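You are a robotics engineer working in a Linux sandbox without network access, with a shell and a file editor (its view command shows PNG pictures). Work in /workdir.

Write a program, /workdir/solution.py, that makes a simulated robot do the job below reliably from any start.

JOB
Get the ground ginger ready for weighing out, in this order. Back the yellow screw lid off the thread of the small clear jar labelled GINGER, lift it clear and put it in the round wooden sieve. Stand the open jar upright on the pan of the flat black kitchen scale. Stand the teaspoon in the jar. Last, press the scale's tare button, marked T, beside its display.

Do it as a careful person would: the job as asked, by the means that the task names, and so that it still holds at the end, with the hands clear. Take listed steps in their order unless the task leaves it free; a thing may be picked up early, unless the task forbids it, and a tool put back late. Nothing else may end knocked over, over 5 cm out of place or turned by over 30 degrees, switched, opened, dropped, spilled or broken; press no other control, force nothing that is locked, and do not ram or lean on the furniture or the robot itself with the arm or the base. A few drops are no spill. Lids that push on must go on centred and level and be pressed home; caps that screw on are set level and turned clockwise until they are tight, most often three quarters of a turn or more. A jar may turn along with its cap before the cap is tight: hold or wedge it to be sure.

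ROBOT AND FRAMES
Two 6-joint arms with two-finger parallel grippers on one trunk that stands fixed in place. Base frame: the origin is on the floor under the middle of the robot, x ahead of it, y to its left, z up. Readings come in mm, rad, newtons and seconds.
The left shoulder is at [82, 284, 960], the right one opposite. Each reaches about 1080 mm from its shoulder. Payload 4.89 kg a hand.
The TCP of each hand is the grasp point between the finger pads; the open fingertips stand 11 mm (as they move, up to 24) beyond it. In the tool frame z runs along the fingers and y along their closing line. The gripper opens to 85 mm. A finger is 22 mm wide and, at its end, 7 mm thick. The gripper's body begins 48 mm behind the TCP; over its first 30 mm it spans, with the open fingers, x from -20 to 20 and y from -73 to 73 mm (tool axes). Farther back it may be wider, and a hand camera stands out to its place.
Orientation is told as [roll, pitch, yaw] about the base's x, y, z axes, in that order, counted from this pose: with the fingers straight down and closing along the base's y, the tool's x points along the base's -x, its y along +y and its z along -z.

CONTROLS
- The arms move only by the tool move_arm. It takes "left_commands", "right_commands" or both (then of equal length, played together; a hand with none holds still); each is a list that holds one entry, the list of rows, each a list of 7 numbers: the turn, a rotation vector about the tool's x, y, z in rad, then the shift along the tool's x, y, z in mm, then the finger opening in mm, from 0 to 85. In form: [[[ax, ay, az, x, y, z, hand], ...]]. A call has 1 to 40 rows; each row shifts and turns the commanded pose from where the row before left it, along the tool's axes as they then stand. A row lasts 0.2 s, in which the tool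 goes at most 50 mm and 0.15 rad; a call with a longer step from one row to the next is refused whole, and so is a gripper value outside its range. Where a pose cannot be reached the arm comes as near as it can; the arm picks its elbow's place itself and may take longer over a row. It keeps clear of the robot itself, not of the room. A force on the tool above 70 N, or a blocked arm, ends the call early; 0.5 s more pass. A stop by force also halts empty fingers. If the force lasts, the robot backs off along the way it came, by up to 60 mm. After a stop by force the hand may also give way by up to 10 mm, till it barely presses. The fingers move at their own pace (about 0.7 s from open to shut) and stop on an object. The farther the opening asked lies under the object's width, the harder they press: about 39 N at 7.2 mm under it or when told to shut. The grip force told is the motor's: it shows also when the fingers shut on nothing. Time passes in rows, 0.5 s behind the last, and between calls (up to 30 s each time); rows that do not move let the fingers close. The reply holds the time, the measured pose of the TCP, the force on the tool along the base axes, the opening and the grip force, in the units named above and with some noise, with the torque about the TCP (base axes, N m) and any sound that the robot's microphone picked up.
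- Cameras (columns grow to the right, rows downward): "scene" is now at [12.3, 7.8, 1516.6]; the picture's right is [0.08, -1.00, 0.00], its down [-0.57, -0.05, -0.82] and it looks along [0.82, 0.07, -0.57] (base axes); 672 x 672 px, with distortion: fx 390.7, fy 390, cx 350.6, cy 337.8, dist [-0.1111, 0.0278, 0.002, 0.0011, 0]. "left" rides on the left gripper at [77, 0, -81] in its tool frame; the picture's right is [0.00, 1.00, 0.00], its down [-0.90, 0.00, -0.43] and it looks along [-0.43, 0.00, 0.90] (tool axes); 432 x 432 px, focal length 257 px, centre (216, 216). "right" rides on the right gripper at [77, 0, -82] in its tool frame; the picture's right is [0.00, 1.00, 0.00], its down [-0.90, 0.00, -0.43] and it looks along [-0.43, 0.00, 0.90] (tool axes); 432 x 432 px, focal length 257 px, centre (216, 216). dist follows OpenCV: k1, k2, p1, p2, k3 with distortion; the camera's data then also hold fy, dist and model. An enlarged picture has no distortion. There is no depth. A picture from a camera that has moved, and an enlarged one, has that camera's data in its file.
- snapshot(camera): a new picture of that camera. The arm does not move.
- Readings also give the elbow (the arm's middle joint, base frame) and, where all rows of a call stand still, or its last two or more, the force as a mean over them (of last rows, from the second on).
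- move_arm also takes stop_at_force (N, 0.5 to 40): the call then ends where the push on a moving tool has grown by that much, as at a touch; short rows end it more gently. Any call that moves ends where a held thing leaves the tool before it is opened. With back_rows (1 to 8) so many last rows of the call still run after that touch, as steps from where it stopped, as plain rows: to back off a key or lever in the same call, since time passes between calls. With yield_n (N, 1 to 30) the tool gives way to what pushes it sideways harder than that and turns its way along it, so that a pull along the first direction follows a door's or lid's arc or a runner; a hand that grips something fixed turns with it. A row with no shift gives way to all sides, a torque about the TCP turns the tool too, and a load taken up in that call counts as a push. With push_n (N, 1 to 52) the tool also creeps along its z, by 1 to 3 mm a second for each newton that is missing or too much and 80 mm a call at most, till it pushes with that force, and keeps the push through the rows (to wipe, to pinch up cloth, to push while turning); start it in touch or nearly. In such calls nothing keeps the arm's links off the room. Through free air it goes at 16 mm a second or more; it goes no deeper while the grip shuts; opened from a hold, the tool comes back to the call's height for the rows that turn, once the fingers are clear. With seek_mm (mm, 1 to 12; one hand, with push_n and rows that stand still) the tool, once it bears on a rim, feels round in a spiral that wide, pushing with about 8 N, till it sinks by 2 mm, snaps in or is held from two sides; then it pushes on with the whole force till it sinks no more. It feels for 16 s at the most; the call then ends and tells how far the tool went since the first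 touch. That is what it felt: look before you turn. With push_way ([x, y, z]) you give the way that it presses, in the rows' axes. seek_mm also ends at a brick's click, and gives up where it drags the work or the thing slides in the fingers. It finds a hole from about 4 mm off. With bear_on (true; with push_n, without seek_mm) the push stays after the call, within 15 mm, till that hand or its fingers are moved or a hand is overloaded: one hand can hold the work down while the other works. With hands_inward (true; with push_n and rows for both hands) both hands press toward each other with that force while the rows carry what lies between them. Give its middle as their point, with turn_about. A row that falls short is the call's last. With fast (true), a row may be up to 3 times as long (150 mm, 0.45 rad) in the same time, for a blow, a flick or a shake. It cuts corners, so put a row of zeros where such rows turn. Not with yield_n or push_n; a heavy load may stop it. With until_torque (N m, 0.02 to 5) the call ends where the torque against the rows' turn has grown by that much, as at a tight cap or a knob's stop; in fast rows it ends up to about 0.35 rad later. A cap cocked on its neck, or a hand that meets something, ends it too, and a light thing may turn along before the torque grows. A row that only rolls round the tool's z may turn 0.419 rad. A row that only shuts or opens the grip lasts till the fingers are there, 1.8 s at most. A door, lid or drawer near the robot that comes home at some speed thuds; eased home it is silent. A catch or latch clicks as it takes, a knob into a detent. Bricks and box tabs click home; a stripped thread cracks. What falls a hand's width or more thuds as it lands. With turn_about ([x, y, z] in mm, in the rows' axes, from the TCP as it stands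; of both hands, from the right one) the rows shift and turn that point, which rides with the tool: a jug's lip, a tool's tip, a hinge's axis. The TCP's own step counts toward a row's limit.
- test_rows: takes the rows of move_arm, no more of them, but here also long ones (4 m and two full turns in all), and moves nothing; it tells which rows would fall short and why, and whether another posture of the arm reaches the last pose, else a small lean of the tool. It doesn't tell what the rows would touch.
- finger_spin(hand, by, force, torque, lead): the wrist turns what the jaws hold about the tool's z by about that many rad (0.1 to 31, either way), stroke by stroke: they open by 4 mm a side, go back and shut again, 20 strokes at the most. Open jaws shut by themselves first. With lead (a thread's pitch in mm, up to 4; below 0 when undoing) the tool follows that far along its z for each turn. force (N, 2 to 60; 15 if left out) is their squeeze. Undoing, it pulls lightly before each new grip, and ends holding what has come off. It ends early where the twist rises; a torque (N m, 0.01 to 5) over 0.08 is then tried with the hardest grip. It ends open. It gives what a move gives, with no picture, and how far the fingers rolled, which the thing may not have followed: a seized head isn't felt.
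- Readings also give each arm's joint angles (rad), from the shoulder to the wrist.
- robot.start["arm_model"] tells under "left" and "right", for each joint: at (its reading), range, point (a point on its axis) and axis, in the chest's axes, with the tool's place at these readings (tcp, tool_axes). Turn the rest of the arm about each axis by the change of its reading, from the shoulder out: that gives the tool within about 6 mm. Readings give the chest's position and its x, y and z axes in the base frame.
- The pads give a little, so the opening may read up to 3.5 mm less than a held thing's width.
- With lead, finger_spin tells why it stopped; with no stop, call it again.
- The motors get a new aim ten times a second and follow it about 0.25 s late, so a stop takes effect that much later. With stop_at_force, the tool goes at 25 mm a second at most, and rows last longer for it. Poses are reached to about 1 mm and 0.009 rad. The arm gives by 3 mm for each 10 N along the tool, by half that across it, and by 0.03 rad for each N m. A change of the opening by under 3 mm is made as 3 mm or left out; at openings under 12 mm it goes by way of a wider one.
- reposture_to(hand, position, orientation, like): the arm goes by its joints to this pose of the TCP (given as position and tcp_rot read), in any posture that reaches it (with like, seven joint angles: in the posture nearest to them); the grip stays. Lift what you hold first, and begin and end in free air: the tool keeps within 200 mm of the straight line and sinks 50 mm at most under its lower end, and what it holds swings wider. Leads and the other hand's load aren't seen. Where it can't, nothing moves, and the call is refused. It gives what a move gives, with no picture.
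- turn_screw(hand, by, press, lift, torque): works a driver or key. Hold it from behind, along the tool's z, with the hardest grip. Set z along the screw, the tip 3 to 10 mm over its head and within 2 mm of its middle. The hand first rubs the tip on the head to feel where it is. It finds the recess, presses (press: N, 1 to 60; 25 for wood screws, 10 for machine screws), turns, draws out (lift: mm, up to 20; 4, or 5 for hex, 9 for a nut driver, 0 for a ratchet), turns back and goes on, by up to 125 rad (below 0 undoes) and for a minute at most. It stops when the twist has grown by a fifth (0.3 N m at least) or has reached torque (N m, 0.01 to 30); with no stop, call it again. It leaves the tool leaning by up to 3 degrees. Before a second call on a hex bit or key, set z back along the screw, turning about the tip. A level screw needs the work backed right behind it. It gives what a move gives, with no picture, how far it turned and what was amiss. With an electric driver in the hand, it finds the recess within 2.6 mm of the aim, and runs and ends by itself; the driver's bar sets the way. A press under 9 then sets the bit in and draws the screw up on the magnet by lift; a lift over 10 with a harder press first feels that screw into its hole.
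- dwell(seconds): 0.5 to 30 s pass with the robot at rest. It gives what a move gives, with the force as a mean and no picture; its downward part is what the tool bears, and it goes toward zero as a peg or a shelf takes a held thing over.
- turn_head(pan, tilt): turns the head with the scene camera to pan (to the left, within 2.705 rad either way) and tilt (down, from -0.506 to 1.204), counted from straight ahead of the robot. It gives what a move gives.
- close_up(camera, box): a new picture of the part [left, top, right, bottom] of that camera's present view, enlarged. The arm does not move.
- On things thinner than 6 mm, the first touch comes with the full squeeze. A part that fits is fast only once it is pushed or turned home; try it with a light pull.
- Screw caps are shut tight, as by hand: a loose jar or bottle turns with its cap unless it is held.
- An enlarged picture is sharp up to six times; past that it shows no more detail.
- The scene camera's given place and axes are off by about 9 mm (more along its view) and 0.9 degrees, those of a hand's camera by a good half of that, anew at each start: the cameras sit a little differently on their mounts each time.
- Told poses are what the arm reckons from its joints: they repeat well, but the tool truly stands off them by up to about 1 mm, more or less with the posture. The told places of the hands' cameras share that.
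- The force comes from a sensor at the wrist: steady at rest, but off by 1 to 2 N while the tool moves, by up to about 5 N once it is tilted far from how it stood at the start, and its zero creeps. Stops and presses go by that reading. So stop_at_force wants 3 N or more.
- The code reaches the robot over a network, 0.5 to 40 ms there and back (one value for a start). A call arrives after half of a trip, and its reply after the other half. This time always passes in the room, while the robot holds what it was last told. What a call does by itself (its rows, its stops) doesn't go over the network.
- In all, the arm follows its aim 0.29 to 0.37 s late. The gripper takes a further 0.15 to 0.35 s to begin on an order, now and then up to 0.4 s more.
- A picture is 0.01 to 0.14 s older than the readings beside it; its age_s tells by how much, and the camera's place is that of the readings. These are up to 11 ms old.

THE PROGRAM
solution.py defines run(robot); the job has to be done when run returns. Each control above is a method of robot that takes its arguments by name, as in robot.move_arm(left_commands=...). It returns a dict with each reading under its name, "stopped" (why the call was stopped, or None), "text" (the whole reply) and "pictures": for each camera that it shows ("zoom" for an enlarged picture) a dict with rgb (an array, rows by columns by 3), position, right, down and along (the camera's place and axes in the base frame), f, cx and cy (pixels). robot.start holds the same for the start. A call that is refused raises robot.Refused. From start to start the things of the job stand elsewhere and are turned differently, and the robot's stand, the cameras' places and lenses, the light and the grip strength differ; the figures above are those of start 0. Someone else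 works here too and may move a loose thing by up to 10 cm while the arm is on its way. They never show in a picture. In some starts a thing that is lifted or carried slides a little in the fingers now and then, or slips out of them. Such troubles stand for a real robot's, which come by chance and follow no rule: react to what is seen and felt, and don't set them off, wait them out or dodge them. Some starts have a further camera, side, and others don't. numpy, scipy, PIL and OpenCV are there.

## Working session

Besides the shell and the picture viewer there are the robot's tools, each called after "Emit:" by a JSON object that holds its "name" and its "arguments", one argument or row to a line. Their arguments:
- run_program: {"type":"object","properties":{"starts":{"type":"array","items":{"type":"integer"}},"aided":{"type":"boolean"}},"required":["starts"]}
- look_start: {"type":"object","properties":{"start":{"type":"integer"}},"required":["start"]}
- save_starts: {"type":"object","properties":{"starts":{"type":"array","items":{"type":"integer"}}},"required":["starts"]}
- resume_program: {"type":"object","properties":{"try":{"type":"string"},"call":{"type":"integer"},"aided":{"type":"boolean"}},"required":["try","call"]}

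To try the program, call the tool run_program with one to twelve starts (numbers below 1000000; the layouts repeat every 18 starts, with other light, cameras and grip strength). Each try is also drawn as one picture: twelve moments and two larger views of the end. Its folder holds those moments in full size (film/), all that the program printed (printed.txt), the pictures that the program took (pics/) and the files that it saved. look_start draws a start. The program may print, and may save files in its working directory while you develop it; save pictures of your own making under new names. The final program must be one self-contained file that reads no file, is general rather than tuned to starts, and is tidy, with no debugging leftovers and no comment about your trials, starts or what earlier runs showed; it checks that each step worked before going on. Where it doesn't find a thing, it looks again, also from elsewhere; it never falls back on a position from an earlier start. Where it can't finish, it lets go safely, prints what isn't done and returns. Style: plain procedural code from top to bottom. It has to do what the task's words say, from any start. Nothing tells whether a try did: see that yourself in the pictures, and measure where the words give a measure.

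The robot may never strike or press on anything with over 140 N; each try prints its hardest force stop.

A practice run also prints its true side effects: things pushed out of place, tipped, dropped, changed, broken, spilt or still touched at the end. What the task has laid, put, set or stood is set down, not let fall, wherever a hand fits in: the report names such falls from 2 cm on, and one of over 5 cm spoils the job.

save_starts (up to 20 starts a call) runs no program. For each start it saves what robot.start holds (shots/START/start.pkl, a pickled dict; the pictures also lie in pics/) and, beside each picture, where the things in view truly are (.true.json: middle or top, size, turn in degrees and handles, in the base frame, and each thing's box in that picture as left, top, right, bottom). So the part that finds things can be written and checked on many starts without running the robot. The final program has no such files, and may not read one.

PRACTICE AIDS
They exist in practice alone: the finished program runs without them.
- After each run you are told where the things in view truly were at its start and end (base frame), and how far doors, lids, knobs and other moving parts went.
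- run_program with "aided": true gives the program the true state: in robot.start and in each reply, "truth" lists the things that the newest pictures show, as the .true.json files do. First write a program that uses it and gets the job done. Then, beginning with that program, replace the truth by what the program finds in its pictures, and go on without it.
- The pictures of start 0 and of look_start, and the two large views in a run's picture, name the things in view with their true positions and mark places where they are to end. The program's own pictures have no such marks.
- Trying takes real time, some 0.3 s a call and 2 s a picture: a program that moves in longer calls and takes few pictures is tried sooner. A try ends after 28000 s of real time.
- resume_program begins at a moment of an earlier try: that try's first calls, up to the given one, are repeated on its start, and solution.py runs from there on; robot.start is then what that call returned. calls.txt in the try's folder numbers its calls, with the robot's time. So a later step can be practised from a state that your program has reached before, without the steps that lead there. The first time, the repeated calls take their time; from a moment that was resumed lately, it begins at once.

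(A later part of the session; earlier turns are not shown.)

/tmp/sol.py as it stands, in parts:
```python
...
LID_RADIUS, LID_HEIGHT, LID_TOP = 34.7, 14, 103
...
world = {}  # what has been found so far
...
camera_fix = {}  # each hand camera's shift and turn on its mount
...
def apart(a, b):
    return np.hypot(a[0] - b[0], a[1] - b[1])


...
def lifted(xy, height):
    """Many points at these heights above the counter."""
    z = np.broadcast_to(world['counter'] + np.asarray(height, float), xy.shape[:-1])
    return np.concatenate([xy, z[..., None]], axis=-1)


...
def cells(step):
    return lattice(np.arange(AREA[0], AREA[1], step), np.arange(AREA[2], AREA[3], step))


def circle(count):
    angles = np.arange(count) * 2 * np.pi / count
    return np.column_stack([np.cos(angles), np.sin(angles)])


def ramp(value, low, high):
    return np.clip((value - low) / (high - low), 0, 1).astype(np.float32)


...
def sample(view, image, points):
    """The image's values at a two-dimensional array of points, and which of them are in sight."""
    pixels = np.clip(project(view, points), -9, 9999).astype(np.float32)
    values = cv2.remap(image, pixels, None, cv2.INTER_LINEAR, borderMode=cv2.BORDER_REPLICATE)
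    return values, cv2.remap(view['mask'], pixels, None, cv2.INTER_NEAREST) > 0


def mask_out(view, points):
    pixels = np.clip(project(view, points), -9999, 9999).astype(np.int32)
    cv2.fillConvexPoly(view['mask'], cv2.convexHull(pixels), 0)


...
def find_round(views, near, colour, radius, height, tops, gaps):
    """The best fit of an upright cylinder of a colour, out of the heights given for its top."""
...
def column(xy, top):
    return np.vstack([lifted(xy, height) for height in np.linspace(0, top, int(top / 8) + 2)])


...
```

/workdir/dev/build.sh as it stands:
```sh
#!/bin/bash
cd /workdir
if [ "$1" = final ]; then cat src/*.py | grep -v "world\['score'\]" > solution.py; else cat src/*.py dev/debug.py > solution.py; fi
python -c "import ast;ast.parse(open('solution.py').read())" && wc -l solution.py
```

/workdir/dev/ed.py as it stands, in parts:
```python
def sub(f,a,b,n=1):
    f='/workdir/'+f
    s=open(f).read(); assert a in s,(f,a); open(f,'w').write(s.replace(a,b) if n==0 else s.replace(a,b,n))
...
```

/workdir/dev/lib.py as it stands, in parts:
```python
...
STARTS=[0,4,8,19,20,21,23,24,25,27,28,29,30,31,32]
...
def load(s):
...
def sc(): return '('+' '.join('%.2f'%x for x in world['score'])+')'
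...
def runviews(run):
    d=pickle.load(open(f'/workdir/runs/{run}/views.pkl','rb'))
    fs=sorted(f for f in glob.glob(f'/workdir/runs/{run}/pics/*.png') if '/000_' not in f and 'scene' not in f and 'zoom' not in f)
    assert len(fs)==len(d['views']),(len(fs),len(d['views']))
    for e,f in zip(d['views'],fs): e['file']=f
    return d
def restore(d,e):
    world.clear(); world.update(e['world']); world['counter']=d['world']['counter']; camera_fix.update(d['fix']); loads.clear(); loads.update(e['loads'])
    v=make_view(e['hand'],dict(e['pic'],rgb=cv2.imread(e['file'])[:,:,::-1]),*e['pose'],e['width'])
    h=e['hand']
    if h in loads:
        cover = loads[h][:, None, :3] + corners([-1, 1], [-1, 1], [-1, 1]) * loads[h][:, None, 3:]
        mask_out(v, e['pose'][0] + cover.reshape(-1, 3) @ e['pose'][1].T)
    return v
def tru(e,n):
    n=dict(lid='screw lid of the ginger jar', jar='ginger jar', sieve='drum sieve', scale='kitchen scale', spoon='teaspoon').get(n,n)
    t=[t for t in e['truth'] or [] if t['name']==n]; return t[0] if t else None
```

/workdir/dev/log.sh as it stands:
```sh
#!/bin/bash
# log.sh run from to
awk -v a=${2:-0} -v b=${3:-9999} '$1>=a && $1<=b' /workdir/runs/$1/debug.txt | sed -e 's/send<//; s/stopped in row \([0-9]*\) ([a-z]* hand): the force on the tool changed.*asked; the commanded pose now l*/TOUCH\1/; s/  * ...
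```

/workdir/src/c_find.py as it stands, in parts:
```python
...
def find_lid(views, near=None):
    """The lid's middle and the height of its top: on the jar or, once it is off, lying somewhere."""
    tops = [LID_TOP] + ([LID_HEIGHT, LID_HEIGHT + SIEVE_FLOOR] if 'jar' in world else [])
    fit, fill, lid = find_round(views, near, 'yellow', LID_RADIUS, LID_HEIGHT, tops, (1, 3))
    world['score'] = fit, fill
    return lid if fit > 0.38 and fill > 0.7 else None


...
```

View /workdir/dev/t.png

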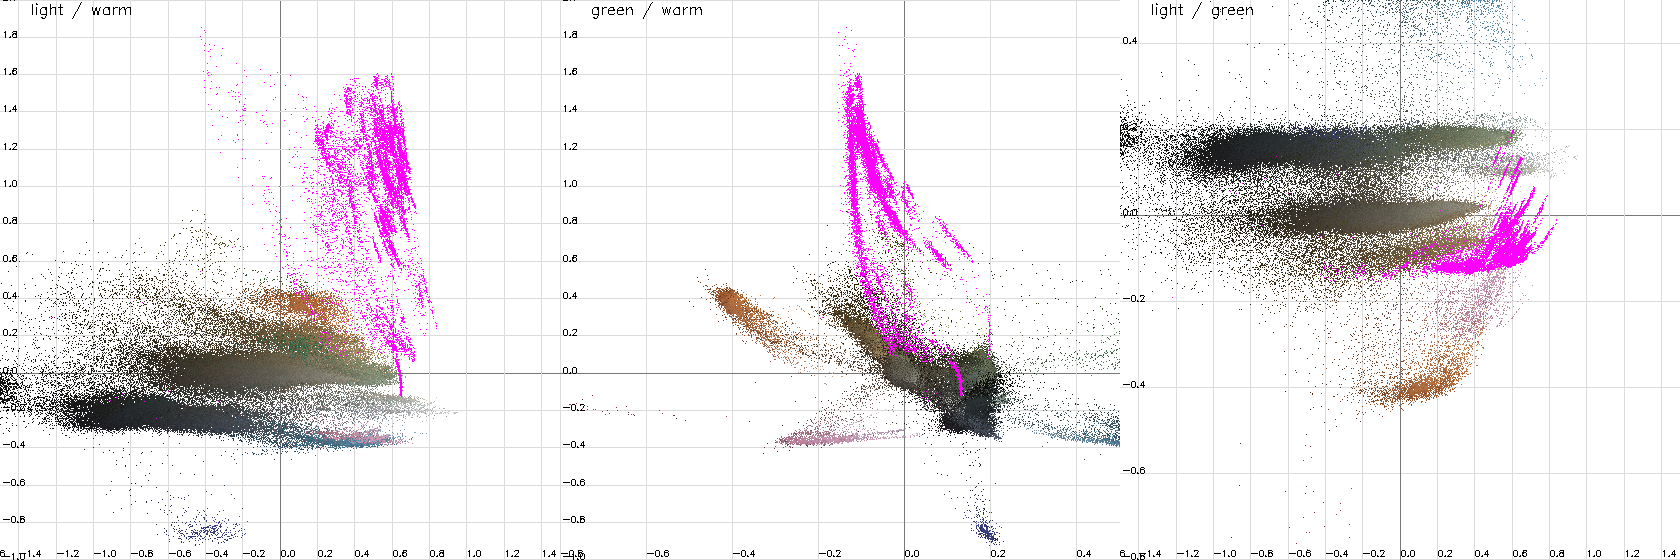

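```bash
cd /workdir; nproc; cat > dev/t10.py <<'E'
import sys; sys.path.insert(0,'dev')
exec(open('dev/lib.py').read())
def feats(v):
    red, green, blue = cv2.split(np.log(cv2.GaussianBlur(v['rgb'].astype(np.float32), (0, 0), 0.8) + 5))
    col=np.dstack([green - red, green - blue, green])
    values, ok = sample(v, col, lifted(cells(6)[16:100], 0)); values=values[ok]
    wood=world[v['hand']+' wood']
    for radius in (0.12, 0.08, 0.06, 0.06):
        alike = np.linalg.norm((values - wood) * [1, 0.5, 0.1], axis=1) < radius
        if alike.sum() > 50: wood = np.median(values[alike], axis=0)
    return (col-wood).astype(np.float32)
D=[]
def add(tag,v,c):
    D.append(dict(tag=tag,v={k:v[k] for k in 'hand rgb mask f place centre axes'.split()},f=feats(v),c=np.array(c),fix=dict(camera_fix),counter=world['counter']))
for s in STARTS:
    V,T=load(s)
    for i,v in enumerate(V): add((s,i),v,T['screw lid of the ginger jar']['centre'])
for run in ('013_start8','013_start23','013_start25','013_start30'):
    d=runviews(run)
    for e in d['views'][7:12]:
        add((run,e['n']),restore(d,e),tru(e,'lid')['centre'])
pickle.dump(D,open('/tmp/lidD.pkl','wb'))
E
python dev/t10.py
cat > dev/t11.py <<'E'
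import sys; sys.path.insert(0,'dev')
exec(open('dev/lib.py').read())
D=pickle.load(open('/tmp/lidD.pkl','rb'))
def F0(green,warm,light,rgb):
    sheen = 1.5 * np.maximum(light - 0.3, 0)
    glare = ramp(rgb[..., 0], 230.0, 248.0) * ramp(rgb[..., 1], 180.0, 205.0) * ramp(warm, -0.3, -0.2)
    return np.maximum(ramp(warm + sheen, 0.3, 0.7), glare) * ramp(green, -0.3, -0.2) * ramp(green, 0.35, 0.2) * ramp(light, -0.3, 0)
def mk(lo,hi,k,l0):
  def F(green,warm,light,rgb):
    sheen = k * np.maximum(light - l0, 0)
    glare = ramp(rgb[..., 0], 230.0, 248.0) * ramp(rgb[..., 1], 180.0, 205.0) * ramp(warm, -0.3, -0.2)
    return np.maximum(ramp(warm + sheen, lo, hi), glare) * ramp(green, -0.3, -0.2) * ramp(green, 0.35, 0.2) * ramp(light+warm, 0, .3)
  return F
for name,F in (('old',F0),('a',mk(.15,.5,1.5,.3)),('b',mk(.2,.55,.8,0.1)),('c',mk(.1,.4,.8,.3)),('d',mk(.25,.55,1.,.1))):
    R=[]
    for e in D:
        world['counter']=e['counter']; camera_fix.update(e['fix']); v=dict(e['v']); v['yellow']=F(*cv2.split(e['f']),v['rgb'])
        vis=sample(v,v['yellow'],lifted(e['c'][:2]+circle(24)*38,103)[None])[1].mean()
        fit,fill,x=find_round([v],None,'yellow',LID_RADIUS,LID_HEIGHT,[103],(1,3))
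        w=dict(v,mask=v['mask'].copy()); mask_out(w,column(e['c'][:2]+circle(16)*45,112))
        f2,l2,x2=find_round([w],None,'yellow',LID_RADIUS,LID_HEIGHT,[103],(1,3))
        R.append((vis,fit,fill,apart(x,e['c']),f2,l2))
    R=np.array(R); g=R[:,0]>.8
    np.set_printoptions(precision=2)
    print(name,'n',g.sum(),'fit',np.sort(R[g,1])[:5],'fill',np.sort(R[g,2])[:5],'err',np.sort(R[g,3])[-4:],'\n   false fit',np.sort(R[:,4])[-4:],'fill',np.sort(R[:,5])[-4:],'min',np.sort(np.minimum(R[:,4]/.35,R[:,5]/.6))[-4:])
E
python dev/t11.py
```

```text
2
old n 80 fit [0.23 0.38 0.46 0.5  0.51] fill [0.3  0.56 0.57 0.57 0.57] err [3.21 3.23 3.7  3.77] 
   false fit [0.15 0.16 0.17 0.17] fill [0.37 0.38 0.38 0.46] min [0.4  0.42 0.43 0.47]
a n 80 fit [0.47 0.48 0.48 0.51 0.52] fill [0.8  0.83 0.94 0.95 0.95] err [3.81 3.82 3.88 5.76] 
   false fit [0.18 0.18 0.26 0.3 ] fill [0.82 0.83 0.83 0.91] min [0.5  0.51 0.51 0.52]
b n 80 fit [0.45 0.51 0.51 0.52 0.53] fill [0.73 0.73 0.73 0.73 0.83] err [3.63 4.09 4.23 5.32] 
   false fit [0.17 0.18 0.27 0.28] fill [0.56 0.57 0.58 0.65] min [0.39 0.39 0.43 0.46]
c n 80 fit [0.36 0.4  0.41 0.42 0.43] fill [0.66 0.66 0.66 0.67 0.83] err [3.85 3.89 4.45 4.79] 
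   false fit [0.26 0.27 0.29 0.33] fill [0.47 0.47 0.47 0.55] min [0.39 0.4  0.43 0.46]
d n 80 fit [0.45 0.53 0.53 0.54 0.55] fill [0.83 0.87 0.9  0.91 0.91] err [3.65 4.   4.2  5.21] 
   false fit [0.16 0.17 0.17 0.18] fill [0.79 0.81 0.84 0.88] min [0.43 0.46 0.48 0.5 ]
```

```bash
cd /workdir; cat dev/ed.py; python - <<'E'
import sys; sys.path.insert(0,'dev')
from ed import *
sub('src/b_view.py',"sheen = 1.5 * np.maximum(light - 0.3, 0)","sheen = np.maximum(light - 0.1, 0)")
sub('src/b_view.py',"ramp(warm + sheen, 0.3, 0.7), glare) * ramp(green, -0.3, -0.2) * ramp(green, 0.35, 0.2) * ramp(light, -0.3, 0)","ramp(warm + sheen, 0.25, 0.55), glare) * ramp(green, -0.3, -0.2) * ramp(green, 0.35, 0.2) * ramp(light + warm, 0, 0.3)")
sub('src/c_find.py',"fit > 0.38 and fill > 0.7","fit > 0.33 and fill > 0.65")
E
cat > dev/t12.py <<'E'
import sys; sys.path.insert(0,'dev')
exec(open('dev/lib.py').read())
d=runviews('011_start19'); ims=[]
for e in d['views'][7:]:
    v=restore(d,e); x=find_lid([v]); t=tru(e,'lid')
    print(e['n'],e['hand'],e['where'][:40],x,sc(),t and t['centre'], tru(e,'jar') and tru(e,'jar')['centre'])
    if e['n']>40 and len(ims)<8:
        a=v['rgb'][:,:,::-1].copy(); a[v['mask']==0]//=2
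        y=np.dstack([(v['yellow']*255).astype(np.uint8)]*3)
        ims.append(np.vstack([cv2.resize(a,(240,240)),cv2.resize(y,(240,240))]))
cv2.imwrite('dev/t.png',np.hstack(ims))
E
python dev/t12.py
```

```text
def sub(f,a,b,n=1):
    f='/workdir/'+f
    s=open(f).read(); assert a in s,(f,a); open(f,'w').write(s.replace(a,b) if n==0 else s.replace(a,b,n))
def between(f,a,b,new):
    f='/workdir/'+f
    s=open(f).read(); i=s.index(a); j=s.index(b,i) if b else len(s); open(f,'w').write(s[:i]+new+s[j:])
18 right close_in<take_jar<unscrew_lid [800.8 112.7 103. ] (0.90 1.00) [800.0, 111.0, 996.0] [800.0, 111.0, 950.0]
20 right close_in<take_jar<unscrew_lid [801.  112.4 103. ] (0.90 1.00) [800.0, 111.0, 996.0] [800.0, 111.0, 950.0]
22 right close_in<take_jar<unscrew_lid [801.4 112.2 103. ] (0.91 1.00) [800.0, 111.0, 996.0] [800.0, 111.0, 950.0]
24 right close_in<take_jar<unscrew_lid [800.6 111.5 103. ] (0.93 1.00) [800.0, 111.0, 996.0] [800.0, 111.0, 950.0]
26 right close_in<take_jar<unscrew_lid [800.9 111.5 103. ] (0.96 1.00) [800.0, 111.0, 996.0] [800.0, 111.0, 950.0]
55 left close_in<lower_lid_into_sieve<lay_lid_in None (0.19 0.60) [869.0, 309.0, 1064.0] [801.0, 111.0, 955.0]
57 left close_in<lower_lid_into_sieve<lay_lid_in None (0.21 0.16) [876.0, 312.0, 1029.0] [801.0, 111.0, 955.0]
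59 left close_in<lower_lid_into_sieve<lay_lid_in None (0.34 0.00) [881.0, 314.0, 999.0] [801.0, 111.0, 955.0]
64 left lay_lid_in_sieve [896.2 319.5  30. ] (0.89 1.00) [895.0, 319.0, 923.0] [801.0, 111.0, 955.0]
66 left look_down_at<stand_jar_on_scale None (0.26 0.24) [895.0, 319.0, 923.0] [801.0, 111.0, 955.0]
69 left carry_jar_to_pan<stand_jar_on_scale [ 532.3 -144.5   30. ] (0.49 1.00) [895.0, 319.0, 923.0] [769.0, -50.0, 989.0]
76 left look_down_at<search<stand_jar_on_scale None (0.32 0.42) [895.0, 319.0, 923.0] [768.0, -50.0, 968.0]
79 left close_in<pick_up_spoon<stand_spoon_in_ja None (0.15 0.00) [895.0, 319.0, 923.0] [768.0, -50.0, 968.0]
81 left close_in<pick_up_spoon<stand_spoon_in_ja None (0.02 0.00) [895.0, 319.0, 923.0] [768.0, -50.0, 968.0]
83 left close_in<pick_up_spoon<stand_spoon_in_ja None (0.03 0.00) [895.0, 319.0, 923.0] [768.0, -50.0, 968.0]
85 left close_in<pick_up_spoon<stand_spoon_in_ja None (0.06 0.00) [895.0, 319.0, 923.0] [768.0, -50.0, 968.0]
92 left look_down_at<search<pick_up_spoon [895.7 320.4  30. ] (0.89 1.00) [895.0, 319.0, 923.0] [768.0, -50.0, 968.0]
94 left close_in<pick_up_spoon<stand_spoon_in_ja None (0.17 0.00) [895.0, 319.0, 923.0] [768.0, -50.0, 968.0]
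96 left close_in<pick_up_spoon<stand_spoon_in_ja None (0.14 0.00) [895.0, 319.0, 923.0] [768.0, -50.0, 968.0]
98 left close_in<pick_up_spoon<stand_spoon_in_ja None (0.01 0.02) [895.0, 319.0, 923.0] [768.0, -50.0, 968.0]
100 left close_in<pick_up_spoon<stand_spoon_in_ja None (0.06 0.00) [895.0, 319.0, 923.0] [768.0, -50.0, 968.0]
108 left look_down_at<search<stand_spoon_in_jar [895.6 320.6  30. ] (0.87 1.00) [895.0, 319.0, 923.0] [768.0, -50.0, 968.0]
110 left look_down_at<search<stand_spoon_in_jar [895.4 320.7  30. ] (0.89 1.00) [895.0, 319.0, 923.0] [768.0, -50.0, 968.0]
112 left look_down_at<search<stand_spoon_in_jar [895.2 319.6  30. ] (0.93 1.00) [895.0, 319.0, 923.0] [768.0, -50.0, 968.0]
114 left look_down_at<search<stand_spoon_in_jar None (0.35 0.53) [895.0, 319.0, 923.0] [768.0, -50.0, 968.0]
116 left look_down_at<search<stand_spoon_in_jar [895.3 319.4  30. ] (0.94 1.00) [895.0, 319.0, 923.0] [768.0, -50.0, 968.0]
118 left look_down_at<search<stand_spoon_in_jar [890.9 335.4  14. ] (0.70 1.00) [895.0, 319.0, 923.0] [768.0, -50.0, 968.0]
120 left look_down_at<search<stand_spoon_in_jar None (0.31 0.58) [895.0, 319.0, 923.0] [768.0, -50.0, 968.0]
```

View /workdir/dev/t.png

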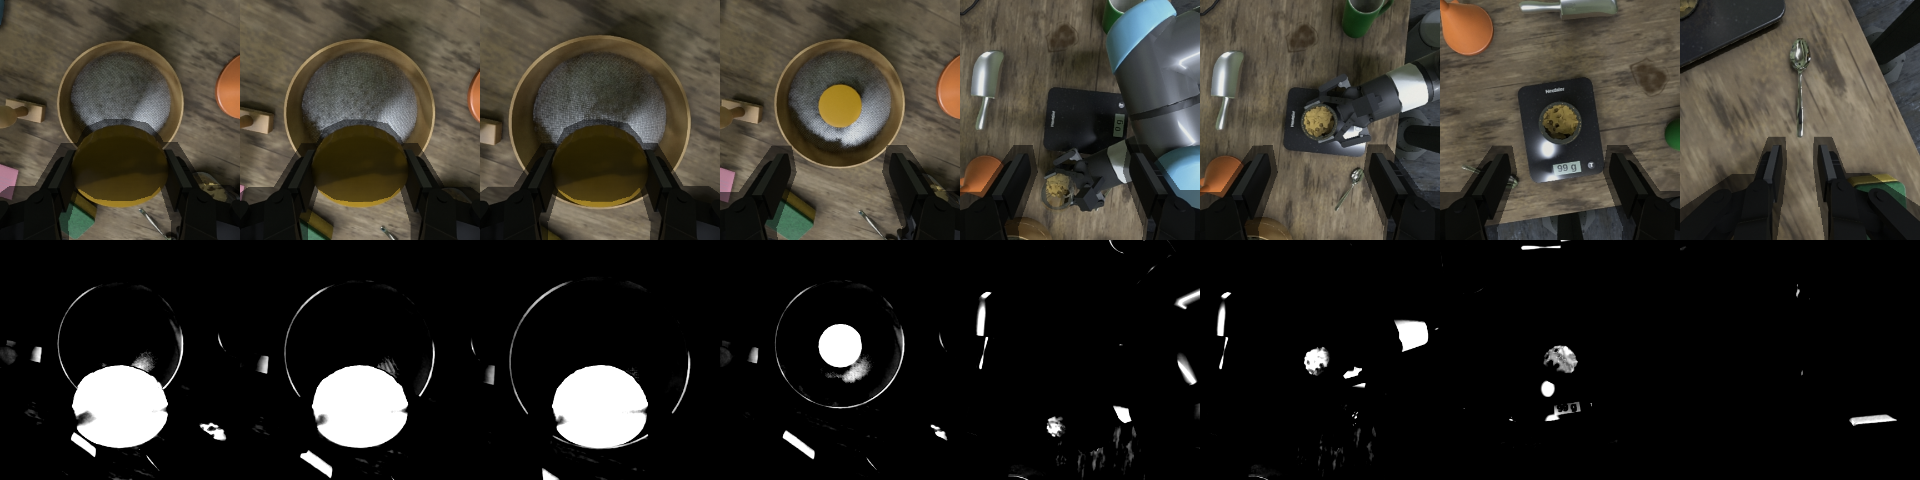

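```bash
cd /workdir; python - <<'E'
import sys; sys.path.insert(0,'dev')
from ed import *
sub('src/b_view.py',"sheen = np.maximum(light - 0.1, 0)","sheen = np.clip(light - 0.1, 0, 0.45)")
E
python dev/t12.py | awk '$1==69||$1==64||$1==114||$1==120'; python - <<'E'
import sys; sys.path.insert(0,'/workdir/dev')
s=open('/workdir/dev/t11.py').read()
s=s.replace("np.maximum(light - l0, 0)","np.clip(light - l0, 0, .45)")
s=s.replace("(('old',F0),('a',mk(.15,.5,1.5,.3)),('b',mk(.2,.55,.8,0.1)),('c',mk(.1,.4,.8,.3)),('d',mk(.25,.55,1.,.1)))","(('d',mk(.25,.55,1.,.1)),)")
exec(s)
E
dev/build.sh
```

```text
64 left lay_lid_in_sieve [896.2 319.4  30. ] (0.92 1.00) [895.0, 319.0, 923.0] [801.0, 111.0, 955.0]
69 left carry_jar_to_pan<stand_jar_on_scale [776.1 -48.1  14. ] (0.38 0.79) [895.0, 319.0, 923.0] [769.0, -50.0, 989.0]
114 left look_down_at<search<stand_spoon_in_jar None (0.35 0.53) [895.0, 319.0, 923.0] [768.0, -50.0, 968.0]
120 left look_down_at<search<stand_spoon_in_jar None (0.31 0.58) [895.0, 319.0, 923.0] [768.0, -50.0, 968.0]
d n 80 fit [0.45 0.53 0.53 0.54 0.55] fill [0.74 0.74 0.74 0.75 0.83] err [3.65 4.   4.2  5.21] 
   false fit [0.16 0.16 0.16 0.18] fill [0.65 0.67 0.75 0.78] min [0.42 0.43 0.43 0.46]
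1241 solution.py
```

Emit:
{"name": "run_program", "arguments": {
  "starts": [8,23,25,30],
  "aided": true
}}

```text
start 8: the program ran to its end; ended at 139 s after 86 calls; force stops 0; side effects: none; picture: runs/014_start8/film.png
truly, at the start (base frame, mm): ginger jar middle [850.0, 324.0, 950.0], turned 172.0 degrees; screw lid of the ginger jar middle [850.0, 324.0, 996.0], turned 172.0 degrees; drum sieve middle [1026.0, 302.0, 931.0], turned 5.0 degrees; kitchen scale pan top [768.0, -100.0, 918.0], turned -90.0 degrees; teaspoon middle [768.0, 91.0, 907.0], turned -86.0 degrees; kitchen scale tare button middle [664.0, -155.0, 919.0], slid to -0.0 (shut 0.0, open 2.0); sponge middle [650.0, 280.0, 916.0]
truly, at the end (base frame, mm): ginger jar middle [747.0, 231.0, 950.0], turned 171.0 degrees; screw lid of the ginger jar middle [1029.0, 303.0, 923.0], turned 37.0 degrees; drum sieve middle [1026.0, 302.0, 931.0], turned 5.0 degrees; kitchen scale pan top [768.0, -100.0, 918.0], turned -90.0 degrees; teaspoon middle [768.0, 91.0, 907.0], turned -86.0 degrees; kitchen scale tare button middle [664.0, -155.0, 919.0], slid to -0.0 (shut 0.0, open 2.0); sponge middle [650.0, 280.0, 916.0]; mug middle [680.0, -380.0, 947.0], turned -160.0 degrees; batch card middle [650.0, 470.0, 901.0], turned -88.0 degrees; rubber stamp middle [820.0, 420.0, 939.0], turned -80.0 degrees; ink pad middle [634.0, 660.0, 906.0], turned 0.0 degrees; kitchen scale middle [750.0, -100.0, 909.0], turned -90.0 degrees; desk fan vanes middle [915.0, 613.0, 1165.0], turned to 0.0 degrees (shut 0.0, open 180.0); lid of the ink pad middle [706.0, 660.0, 905.0], turned to 180.0 degrees (shut 0.0, open 180.0)
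truly, parts that move: kitchen scale tare button slides from 0 (shut) to 2 (open) mm: -0 at the start, -0 to -0 on the way, -0 at the end; desk fan vanes turns from 0 (shut) to 180 (open) degrees: 0 at the start, 0 to 0 on the way, 0 at the end; desk fan speed dial turns from 0 (shut) to 120 (open) degrees: 0 at the start, 0 to 0 on the way, 0 at the end; top drawer slides from 0 (shut) to 455 (open) mm: 0 at the start, 0 to 0 on the way, 0 at the end; second drawer slides from 0 (shut) to 455 (open) mm: 0 at the start, 0 to 0 on the way, 0 at the end; lid of the ink pad turns from 0 (shut) to 180 (open) degrees: 180 at the start, 180 to 180 on the way, 180 at the end
Done: find the things.
Done: unscrew the lid.
Done: put the lid in the sieve.
Not done: stand the jar on the scale, stand the spoon in the jar, press the tare button (no free way for the left hand).

start 23: the program ran to its end; ended at 138 s after 86 calls; force stops 0; side effects: none; picture: runs/014_start23/film.png
truly, at the start (base frame, mm): ginger jar middle [832.0, 81.0, 950.0], turned -123.0 degrees; screw lid of the ginger jar middle [832.0, 81.0, 996.0], turned -123.0 degrees; drum sieve middle [930.0, 230.0, 931.0], turned 0.0 degrees; kitchen scale pan top [768.0, -150.0, 918.0], turned -90.0 degrees; teaspoon middle [617.0, 27.0, 907.0], turned 121.0 degrees; phone stand middle [-1518.0, 1534.0, 895.0], turned -173.0 degrees; kitchen scale tare button middle [664.0, -205.0, 919.0], slid to -0.0 (shut 0.0, open 2.0); sponge middle [650.0, 230.0, 916.0]; batch card middle [650.0, 420.0, 901.0], turned -88.0 degrees
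truly, at the end (base frame, mm): ginger jar middle [781.0, 100.0, 950.0], turned -121.0 degrees; screw lid of the ginger jar middle [931.0, 231.0, 923.0], turned 130.0 degrees; drum sieve middle [930.0, 230.0, 931.0], turned 0.0 degrees; kitchen scale pan top [768.0, -150.0, 918.0], turned -90.0 degrees; teaspoon middle [617.0, 27.0, 907.0], turned 121.0 degrees; phone stand middle [-1518.0, 1534.0, 895.0], turned -173.0 degrees; kitchen scale tare button middle [664.0, -205.0, 919.0], slid to -0.0 (shut 0.0, open 2.0); batch card middle [650.0, 420.0, 901.0], turned -88.0 degrees; sponge middle [650.0, 230.0, 916.0]; mug middle [680.0, -430.0, 947.0], turned -160.0 degrees; rubber stamp middle [820.0, 370.0, 939.0], turned -80.0 degrees; ink pad middle [634.0, 610.0, 906.0], turned 0.0 degrees; kitchen scale middle [750.0, -150.0, 909.0], turned -90.0 degrees; lid of the ink pad middle [706.0, 610.0, 905.0], turned to 180.0 degrees (shut 0.0, open 180.0); desk fan vanes middle [915.0, 563.0, 1165.0], turned to 0.0 degrees (shut 0.0, open 180.0)
truly, parts that move: kitchen scale tare button slides from 0 (shut) to 2 (open) mm: -0 at the start, -0 to -0 on the way, -0 at the end; desk fan vanes turns from 0 (shut) to 180 (open) degrees: 0 at the start, 0 to 0 on the way, 0 at the end; lid of the ink pad turns from 0 (shut) to 180 (open) degrees: 180 at the start, 180 to 180 on the way, 180 at the end; desk fan speed dial turns from 0 (shut) to 120 (open) degrees: 0 at the start, 0 to 0 on the way, 0 at the end
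Done: find the things.
Done: unscrew the lid.
Done: put the lid in the sieve.
Not done: stand the jar on the scale, stand the spoon in the jar, press the tare button (no free way for the left hand).

start 25: the program ran to its end; ended at 158 s after 91 calls; force stops 0; side effects: none; picture: runs/014_start25/film.png
truly, at the start (base frame, mm): ginger jar middle [819.0, 314.0, 950.0], turned 15.0 degrees; screw lid of the ginger jar middle [819.0, 314.0, 996.0], turned 15.0 degrees; drum sieve middle [980.0, 330.0, 931.0], turned 0.0 degrees; kitchen scale pan top [818.0, -50.0, 918.0], turned -90.0 degrees; teaspoon middle [858.0, 101.0, 907.0], turned 175.0 degrees; phone stand middle [-1492.0, 1845.0, 895.0], turned -151.0 degrees; kitchen scale tare button middle [714.0, -105.0, 919.0], slid to -0.0 (shut 0.0, open 2.0)
truly, at the end (base frame, mm): ginger jar middle [773.0, 206.0, 950.0], turned 14.0 degrees; screw lid of the ginger jar middle [978.0, 330.0, 923.0], turned -93.0 degrees; drum sieve middle [980.0, 330.0, 931.0], turned 0.0 degrees; kitchen scale pan top [818.0, -50.0, 918.0], turned -90.0 degrees; teaspoon middle [858.0, 101.0, 907.0], turned 175.0 degrees; phone stand middle [-1492.0, 1845.0, 895.0], turned -151.0 degrees; kitchen scale tare button middle [714.0, -105.0, 919.0], slid to -0.0 (shut 0.0, open 2.0); sponge middle [700.0, 330.0, 916.0]; mug middle [730.0, -330.0, 947.0], turned -160.0 degrees; batch card middle [700.0, 520.0, 901.0], turned -88.0 degrees; rubber stamp middle [870.0, 470.0, 939.0], turned -80.0 degrees
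truly, parts that move: kitchen scale tare button slides from 0 (shut) to 2 (open) mm: -0 at the start, -0 to -0 on the way, -0 at the end; desk fan vanes turns from 0 (shut) to 180 (open) degrees: 0 at the start, 0 to 0 on the way, 0 at the end; desk fan speed dial turns from 0 (shut) to 120 (open) degrees: 0 at the start, 0 to 0 on the way, 0 at the end
Done: find the things.
Done: unscrew the lid.
Done: put the lid in the sieve.
Not done: stand the jar on the scale, stand the spoon in the jar, press the tare button (the right hand was held up on its way).

start 30: the program ran to its end; ended at 119 s after 73 calls; force stops 0; side effects: none; picture: runs/014_start30/film.png
truly, at the start (base frame, mm): ginger jar middle [870.0, 86.0, 950.0], turned 180.0 degrees; screw lid of the ginger jar middle [870.0, 86.0, 996.0], turned 180.0 degrees; drum sieve middle [1030.0, 278.0, 931.0], turned 169.0 degrees; kitchen scale pan top [818.0, -100.0, 918.0], turned -90.0 degrees; teaspoon middle [721.0, 163.0, 907.0], turned 16.0 degrees; phone stand middle [-1441.0, 1659.0, 895.0], turned 108.0 degrees; kitchen scale tare button middle [714.0, -155.0, 919.0], slid to -0.0 (shut 0.0, open 2.0); sponge middle [700.0, 280.0, 916.0]
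truly, at the end (base frame, mm): ginger jar middle [769.0, 80.0, 950.0], turned 180.0 degrees; screw lid of the ginger jar middle [769.0, 80.0, 999.0], turned 57.0 degrees; drum sieve middle [1030.0, 278.0, 931.0], turned 169.0 degrees; kitchen scale pan top [818.0, -100.0, 918.0], turned -90.0 degrees; teaspoon middle [721.0, 163.0, 907.0], turned 16.0 degrees; phone stand middle [-1441.0, 1659.0, 895.0], turned 108.0 degrees; kitchen scale tare button middle [714.0, -155.0, 919.0], slid to -0.0 (shut 0.0, open 2.0); sponge middle [700.0, 280.0, 916.0]; batch card middle [700.0, 470.0, 901.0], turned -88.0 degrees; mug middle [730.0, -380.0, 947.0], turned -160.0 degrees; rubber stamp middle [870.0, 420.0, 939.0], turned -80.0 degrees; ink pad middle [684.0, 660.0, 906.0], turned 0.0 degrees; kitchen scale middle [800.0, -100.0, 909.0], turned -90.0 degrees
truly, parts that move: kitchen scale tare button slides from 0 (shut) to 2 (open) mm: -0 at the start, -0 to -0 on the way, -0 at the end; desk fan vanes turns from 0 (shut) to 180 (open) degrees: 0 at the start, 0 to 0 on the way, 0 at the end; desk fan speed dial turns from 0 (shut) to 120 (open) degrees: 0 at the start, 0 to 0 on the way, 0 at the end
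Done: find the things.
Done: unscrew the lid.
Not done: put the lid in the sieve, stand the jar on the scale, stand the spoon in the jar, press the tare button (the left hand was held up on its way).
```

```bash
cd /workdir; dev/log.sh 014_start8 15 36; echo ...; dev/log.sh 014_start8 66; echo; dev/log.sh 014_start23 70;  echo; dev/log.sh 014_start25 74; echo; dev/log.sh 014_start30 56
```

```text
 15 21.0 find lid left [849.9 325. 103. ] 0.78 1.00 true [850.0, 324.0, 996.0] tilt 0 err 1.0
 15 21.0 find sieve left [1024.4 302.7] 0.72 true [1026.0, 302.0, 931.0] tilt 0 err 1.7
 15 21.0 find scale left [750.7 -99.8 -0.1] 0.81 0.70 
 15 21.0 find spoon left [768.4 92.7 275.8] 0.77 0.67 true [768.0, 91.0, 907.0] tilt 0 err 1.7
 15 21.0 choose opening_headings<unscrew_lid none n 12 last -inf max -inf
 15 21.0 choose opening_headings<bring_jar_closer<unscrew_lid n 7 last 14 max 14
 16 21.0 L move<travel [850.2 324.6 1099.6] F [-0.5 -0.2 0.1] w 85.3 
 17 28.5 find lid left [851.2 325.1 103. ] 0.79 0.75 true [850.0, 324.0, 996.0] tilt 0 err 1.6
 18 28.5 L move<close_in [850.7 325.4 1058. ] F [0. 0.2 0.2] w 85.3 
 19 30.9 find lid left [851.1 324.9 103. ] 0.83 0.80 true [850.0, 324.0, 996.0] tilt 0 err 1.5
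 20 30.9 L move<close_in [851.3 325.4 1029.3] F [0.9 0.4 0.2] w 85.3 
 21 32.9 find lid left [851. 324.8 103. ] 0.88 0.79 true [850.0, 324.0, 996.0] tilt 0 err 1.3
 22 32.9 L move<close_in [851.3 325.2 988.8] F [0.3 0.2 0.2] w 85.3 
 23 35.2 find lid left [850.4 325.3 103. ] 0.79 0.65 true [850.0, 324.0, 996.0] tilt 0 err 1.4
 24 35.2 L move<bring_jar_closer [850.1 324.9 989. ] F [0. 0.8 0.6] w 85.3 
 25 36.1 L grip<bring_jar_closer [850.1 324.7 989.2] F [0.6 1. 3.1] w 69.9 
 26 38.2 L move<bring_jar_closer [850.1 324.8 1018.7] F [-0.1 -0.1 -1.8] w 69.9 
 27 39.3 L move<bring_jar_closer [748.1 229.9 1019.3] F [0.1 0.4 -1. ] w 69.3 
 28 41.4 L move<set_down [747.9 229.6 989.9] F [0. -0.6 0.5] w 69.3 
 29 43.6 L move<set_down [747.8 229.5 989.9] F [0.2 -0.1 0.5] w 69.3 TOUCH3i
 30 44.7 L grip<bring_jar_closer [747.9 229.6 989.9] F [0.2 -0.1 0.1] w 85.3 
 31 46.0 L move<bring_jar_closer [746.8 229.6 1099.3] F [1.1 0.2 -0.1] w 85.3 
 32 47.8 find lid left [748.6 230.1 103. ] 0.75 0.81 true [748.0, 229.0, 996.0] tilt 0 err 1.3
 32 47.8 choose opening_headings<unscrew_lid n 7 last 14 max 14
 33 47.8 L move<travel [559.6 379.2 1198.7] F [0.2 0.9 -0.7] w 85.3 
 34 50.0 R move<travel [697.8 127.3 988.2] F [-1.2 1.7 1.2] w 85.3 
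 35 53.4 find lid right [748.1 229.5 103. ] 0.86 1.00 true [748.0, 229.0, 996.0] tilt 0 err 0.5
 36 53.4 R move<close_in [712.3 157.4 978.7] F [-1.4 1.8 1.8] w 85.3 
...
 66 102.8 L move<unscrew_lid [746.4 228.7 1006.6] F [0.7 -0.1 0.1] w 80.0 
 67 105.1 L grip<unscrew_lid [745.9 229.1 1007.2] F [-0.7 2.5 0.8] w 69.6 
 68 107.2 L move<unscrew_lid [747. 228.9 1007.6] F [1.4 0.2 2.3] w 69.6 
 69 109.4 L move<unscrew_lid [746.4 228.7 1013.5] F [0.5 -0.6 -0.7] w 69.6 
 70 111.1 L move<lay_lid_in_sieve [746.6 228.9 1041.6] F [0.1 0.7 -0.4] w 69.6 
 70 112.4 choose lower_lid_into_sieve<lay_lid_in_sieve n 17 last 17 max 17
 70 112.4 choose travel<close_in<lower_lid_into_sieve n 9 last 24 max 24
 71 112.4 L move<travel [975.7 282.6 1063. ] F [0.4 -0.1 -0.6] w 69.6 
 72 115.1 find sieve left [1026.9 302.7] 0.89 true [1026.0, 302.0, 931.0] tilt 0 err 1.2
 73 115.1 L move<close_in [990.2 286.8 1030.7] F [0.4 0. -0.5] w 69.6 
 74 117.3 find sieve left [1026.9 303. ] 0.87 true [1026.0, 302.0, 931.0] tilt 0 err 1.3
 75 117.3 L move<close_in [1000.3 291.2 1003.5] F [0.6 -0.1 -0.5] w 69.6 
 76 119.2 find sieve left [1026.5 302.8] 0.95 true [1026.0, 302.0, 931.0] tilt 0 err 0.9
 77 119.2 L move<set_down [1023.3 301.1 941.7] F [0.4 0.2 0.1] w 69.6 
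 78 123.3 L move<set_down [1023. 301. 938.4] F [0.3 0.6 0.5] w 69.6 TOUCH5i
 79 124.8 L grip<let_go [1023. 301. 938.3] F [0.6 0.2 -0.5] w 80.0 
 80 126.1 L move<let_go [978.9 282.1 1059.3] F [1. 0. -0.3] w 80.0 
 81 128.1 find lid left [1029.1 304.2 30. ] 0.97 1.00 true [1029.0, 303.0, 923.0] tilt 0 err 1.2
 81 128.1 find sieve left [1026.6 303.3] 0.92 true [1026.0, 302.0, 931.0] tilt 0 err 1.5
 81 128.1 choose look_down_at<stand_jar_on_scale n 7 last 48 max 48
 81 128.1 choose travel<look_down_at<stand_jar_on_scale none n 9 last -inf max -57
 82 128.1 L move<travel [559.3 380.1 1198.6] F [0.6 0.4 -0.8] w 80.0 
 83 131.7 R move<withdraw [746.7 229.7 952.3] F [-1.5 2.3 2.4] w 67.9 TOUCH1
 84 132.9 R grip<let_go [746.6 229.7 952.4] F [-2. 1.7 1.7] w 85.3 
 85 134.2 R move<let_go [721.5 178.3 971. ] F [-1.6 1.9 1.7] w 85.3 
 86 135.6 R move<travel [520.1 -299.7 1200.1] F [-0.5 0.7 0.8] w 85.3 

 70 111.3 L move<lay_lid_in_sieve [780.4 100.3 1041.4] F [0.4 0.3 -0.3] w 69.2 
 70 112.6 choose lower_lid_into_sieve<lay_lid_in_sieve n 9 last 18 max 18
 70 112.6 choose travel<close_in<lower_lid_into_sieve n 9 last 23 max 24
 71 112.6 L move<travel [901.2 222.4 1065.4] F [-0.6 -0.1 -0.3] w 69.2 
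 72 114.7 find sieve left [932.1 230.2] 0.82 true [930.0, 230.0, 931.0] tilt 0 err 2.1
 73 114.7 L move<close_in [911.4 222.8 1030.5] F [0.4 -0.1 0.5] w 69.2 
 74 116.8 find sieve left [933.2 230.4] 0.80 true [930.0, 230.0, 931.0] tilt 0 err 3.3
 75 116.8 L move<close_in [918.2 225.9 1001.9] F [0.4 0.2 0.2] w 69.2 
 76 118.8 find sieve left [931.8 229.6] 0.87 true [930.0, 230.0, 931.0] tilt 0 err 1.9
 77 118.8 L move<set_down [929.5 229.8 938.4] F [-0.2 -0.6 0.1] w 69.2 
 78 122.9 L move<set_down [929.4 229.9 935. ] F [-0.3 0.1 1.4] w 69.2 TOUCH4i
 79 124.3 L grip<let_go [929.4 230. 934.9] F [-0.1 -0.2 0.6] w 80.0 
 80 125.5 L move<let_go [904.1 221.3 1062. ] F [0. -0.2 -0.6] w 80.0 
 81 127.5 find lid left [932.6 230.5 30. ] 0.89 1.00 true [931.0, 231.0, 923.0] tilt 0 err 1.7
 81 127.5 find sieve left [931.9 229.9] 0.86 true [930.0, 230.0, 931.0] tilt 0 err 1.9
 81 127.5 choose look_down_at<stand_jar_on_scale n 7 last 45 max 45
 81 127.5 choose travel<look_down_at<stand_jar_on_scale none n 9 last -inf max -52
 82 127.5 L move<travel [559.4 380.2 1198.5] F [0.1 -0.7 0.5] w 80.0 
 83 131.0 R move<withdraw [782.3 100.5 951. ] F [2.2 -1. 0.3] w 70.8 TOUCH1
 84 132.2 R grip<let_go [782.3 100.5 951. ] F [2. -0.8 -0.9] w 85.1 
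 85 133.4 R move<let_go [735.8 66.4 969.6] F [1.7 -1.3 -1.8] w 85.1 
 86 134.8 R move<travel [520.8 -300.3 1199. ] F [0.9 -0.6 -0.8] w 85.1 

 74 118.6 find sieve left [980.3 330.4] 0.82 true [980.0, 330.0, 931.0] tilt 0 err 0.5
 75 118.6 L move<close_in [954.6 318.6 1003.6] F [0.4 0.7 0.7] w 69.4 
 76 120.6 find sieve left [980.5 330.9] 0.86 true [980.0, 330.0, 931.0] tilt 0 err 1.0
 77 120.6 L move<set_down [976. 328.9 943.7] F [0.8 0.8 1. ] w 69.4 
 78 124.8 L move<set_down [976.4 329.4 939.6] F [0.7 0.8 2.3] w 69.4 TOUCH5i
 79 126.3 L grip<let_go [976.4 329.5 939.5] F [0.4 0.7 1.1] w 80.0 
 80 127.6 L move<let_go [931.8 308.6 1060. ] F [1. 1.1 0.3] w 80.0 
 81 129.7 find lid left [978.4 330.8 30. ] 0.98 1.00 true [978.0, 330.0, 923.0] tilt 0 err 0.9
 81 129.7 find sieve left [980.3 330.7] 0.92 true [980.0, 330.0, 931.0] tilt 0 err 0.8
 81 129.7 choose look_down_at<stand_jar_on_scale n 11 last 71 max 71
 81 129.7 choose travel<look_down_at<stand_jar_on_scale n 9 last 15 max 19
 82 129.7 L move<travel [932.1 308.4 1100.1] F [0.9 0.7 0.2] w 80.0 
 83 131.3 L move<travel [761.7 38.3 1174.7] F [-0.3 1.9 0.5] w 80.0 
 84 139.6 find scale left [800.3 -49.6 -0.3] 0.70 0.67 true [800.0, -50.0, 909.0] tilt 0 err 0.5
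 84 139.6 choose carry_route<carry_jar_to_pan<stand_jar_on_scale n 3 last -20 max 0
 85 139.6 R move<carry_jar_to_pan [773.2 206.4 956.5] F [1.9 -1.4 -0.6] w 70.1 
 85 141.0 choose travel<rest<withdraw n 9 last 5 max 13
 86 141.0 L move<travel [761.9 38.4 1200.4] F [-0.8 1.4 0.3] w 80.0 
 87 142.0 L move<travel [559.5 379.9 1201.6] F [0.9 0.8 1. ] w 80.0 
 88 150.3 R move<withdraw [773.5 206.6 952.6] F [2.3 -2.1 2.2] w 70.1 TOUCH1
 89 151.5 R grip<let_go [773.5 206.5 952.6] F [2.2 -1.9 0.9] w 85.1 
 90 153.0 R move<let_go [730.5 168.6 971.4] F [2.8 -2.1 0.7] w 85.1 
 91 154.5 R move<travel [520.7 -299.6 1199. ] F [1.5 -1.4 0.3] w 85.1 

 56 84.7 L move<unscrew_lid [766.3 78.1 1006.4] F [0.2 0.3 0.2] w 80.3 
 57 87.0 L grip<unscrew_lid [766.4 78.9 1007.4] F [-1.8 3.1 2.5] w 69.4 
 58 89.0 L move<unscrew_lid [767.4 77.3 1008.1] F [2.7 -2.4 4.3] w 69.4 
 59 91.3 L move<unscrew_lid [767.3 77.6 1009.3] F [0.4 0.1 -1.1] w 69.4 TOUCH5i
 60 93.0 L grip<unscrew_lid [766.9 78.4 1009. ] F [0. 0.5 0.1] w 80.3 
 61 94.3 L move<unscrew_lid [766.9 78. 1006.8] F [-0.4 0.2 -0.1] w 80.3 
 62 96.6 L grip<unscrew_lid [767.3 79.6 1008. ] F [-0.9 3.9 2. ] w 69.1 
 63 98.8 L move<unscrew_lid [767.7 78.8 1008.5] F [1.1 2.3 4.5] w 69.1 
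 64 101.1 L move<unscrew_lid [767.7 78.8 1011.7] F [1.5 2. -3.6] w 69.1 
 65 102.8 L move<lay_lid_in_sieve [767.5 79. 1025.3] F [5.5 2.3 -31.7] w 69.1 
 66 104.1 L move<withdraw [767.6 78.7 1009.7] F [-0.2 0.6 0.5] w 69.1 TOUCH2i
 67 106.5 L grip<let_go [767.6 78.6 1009.3] F [-0.2 0.2 0.1] w 85.1 
 68 107.8 L move<let_go [767.4 78. 1068.7] F [0.1 0. -0.2] w 85.1 
 69 109.0 L move<travel [559. 379.7 1199.8] F [0.1 1.3 0.4] w 85.1 
 70 111.8 R move<withdraw [766.8 78.2 951.9] F [-2.7 1.3 1.5] w 67.5 TOUCH1
 71 112.8 R grip<let_go [766.9 78.1 951.9] F [-2.4 1.4 0.3] w 85.1 
 72 114.1 R move<let_go [720. 45.5 969.6] F [-2.2 1.5 0.5] w 85.1 
 73 115.6 R move<travel [520.5 -299.7 1200.3] F [-2.8 2. -0.6] w 85.1 
```

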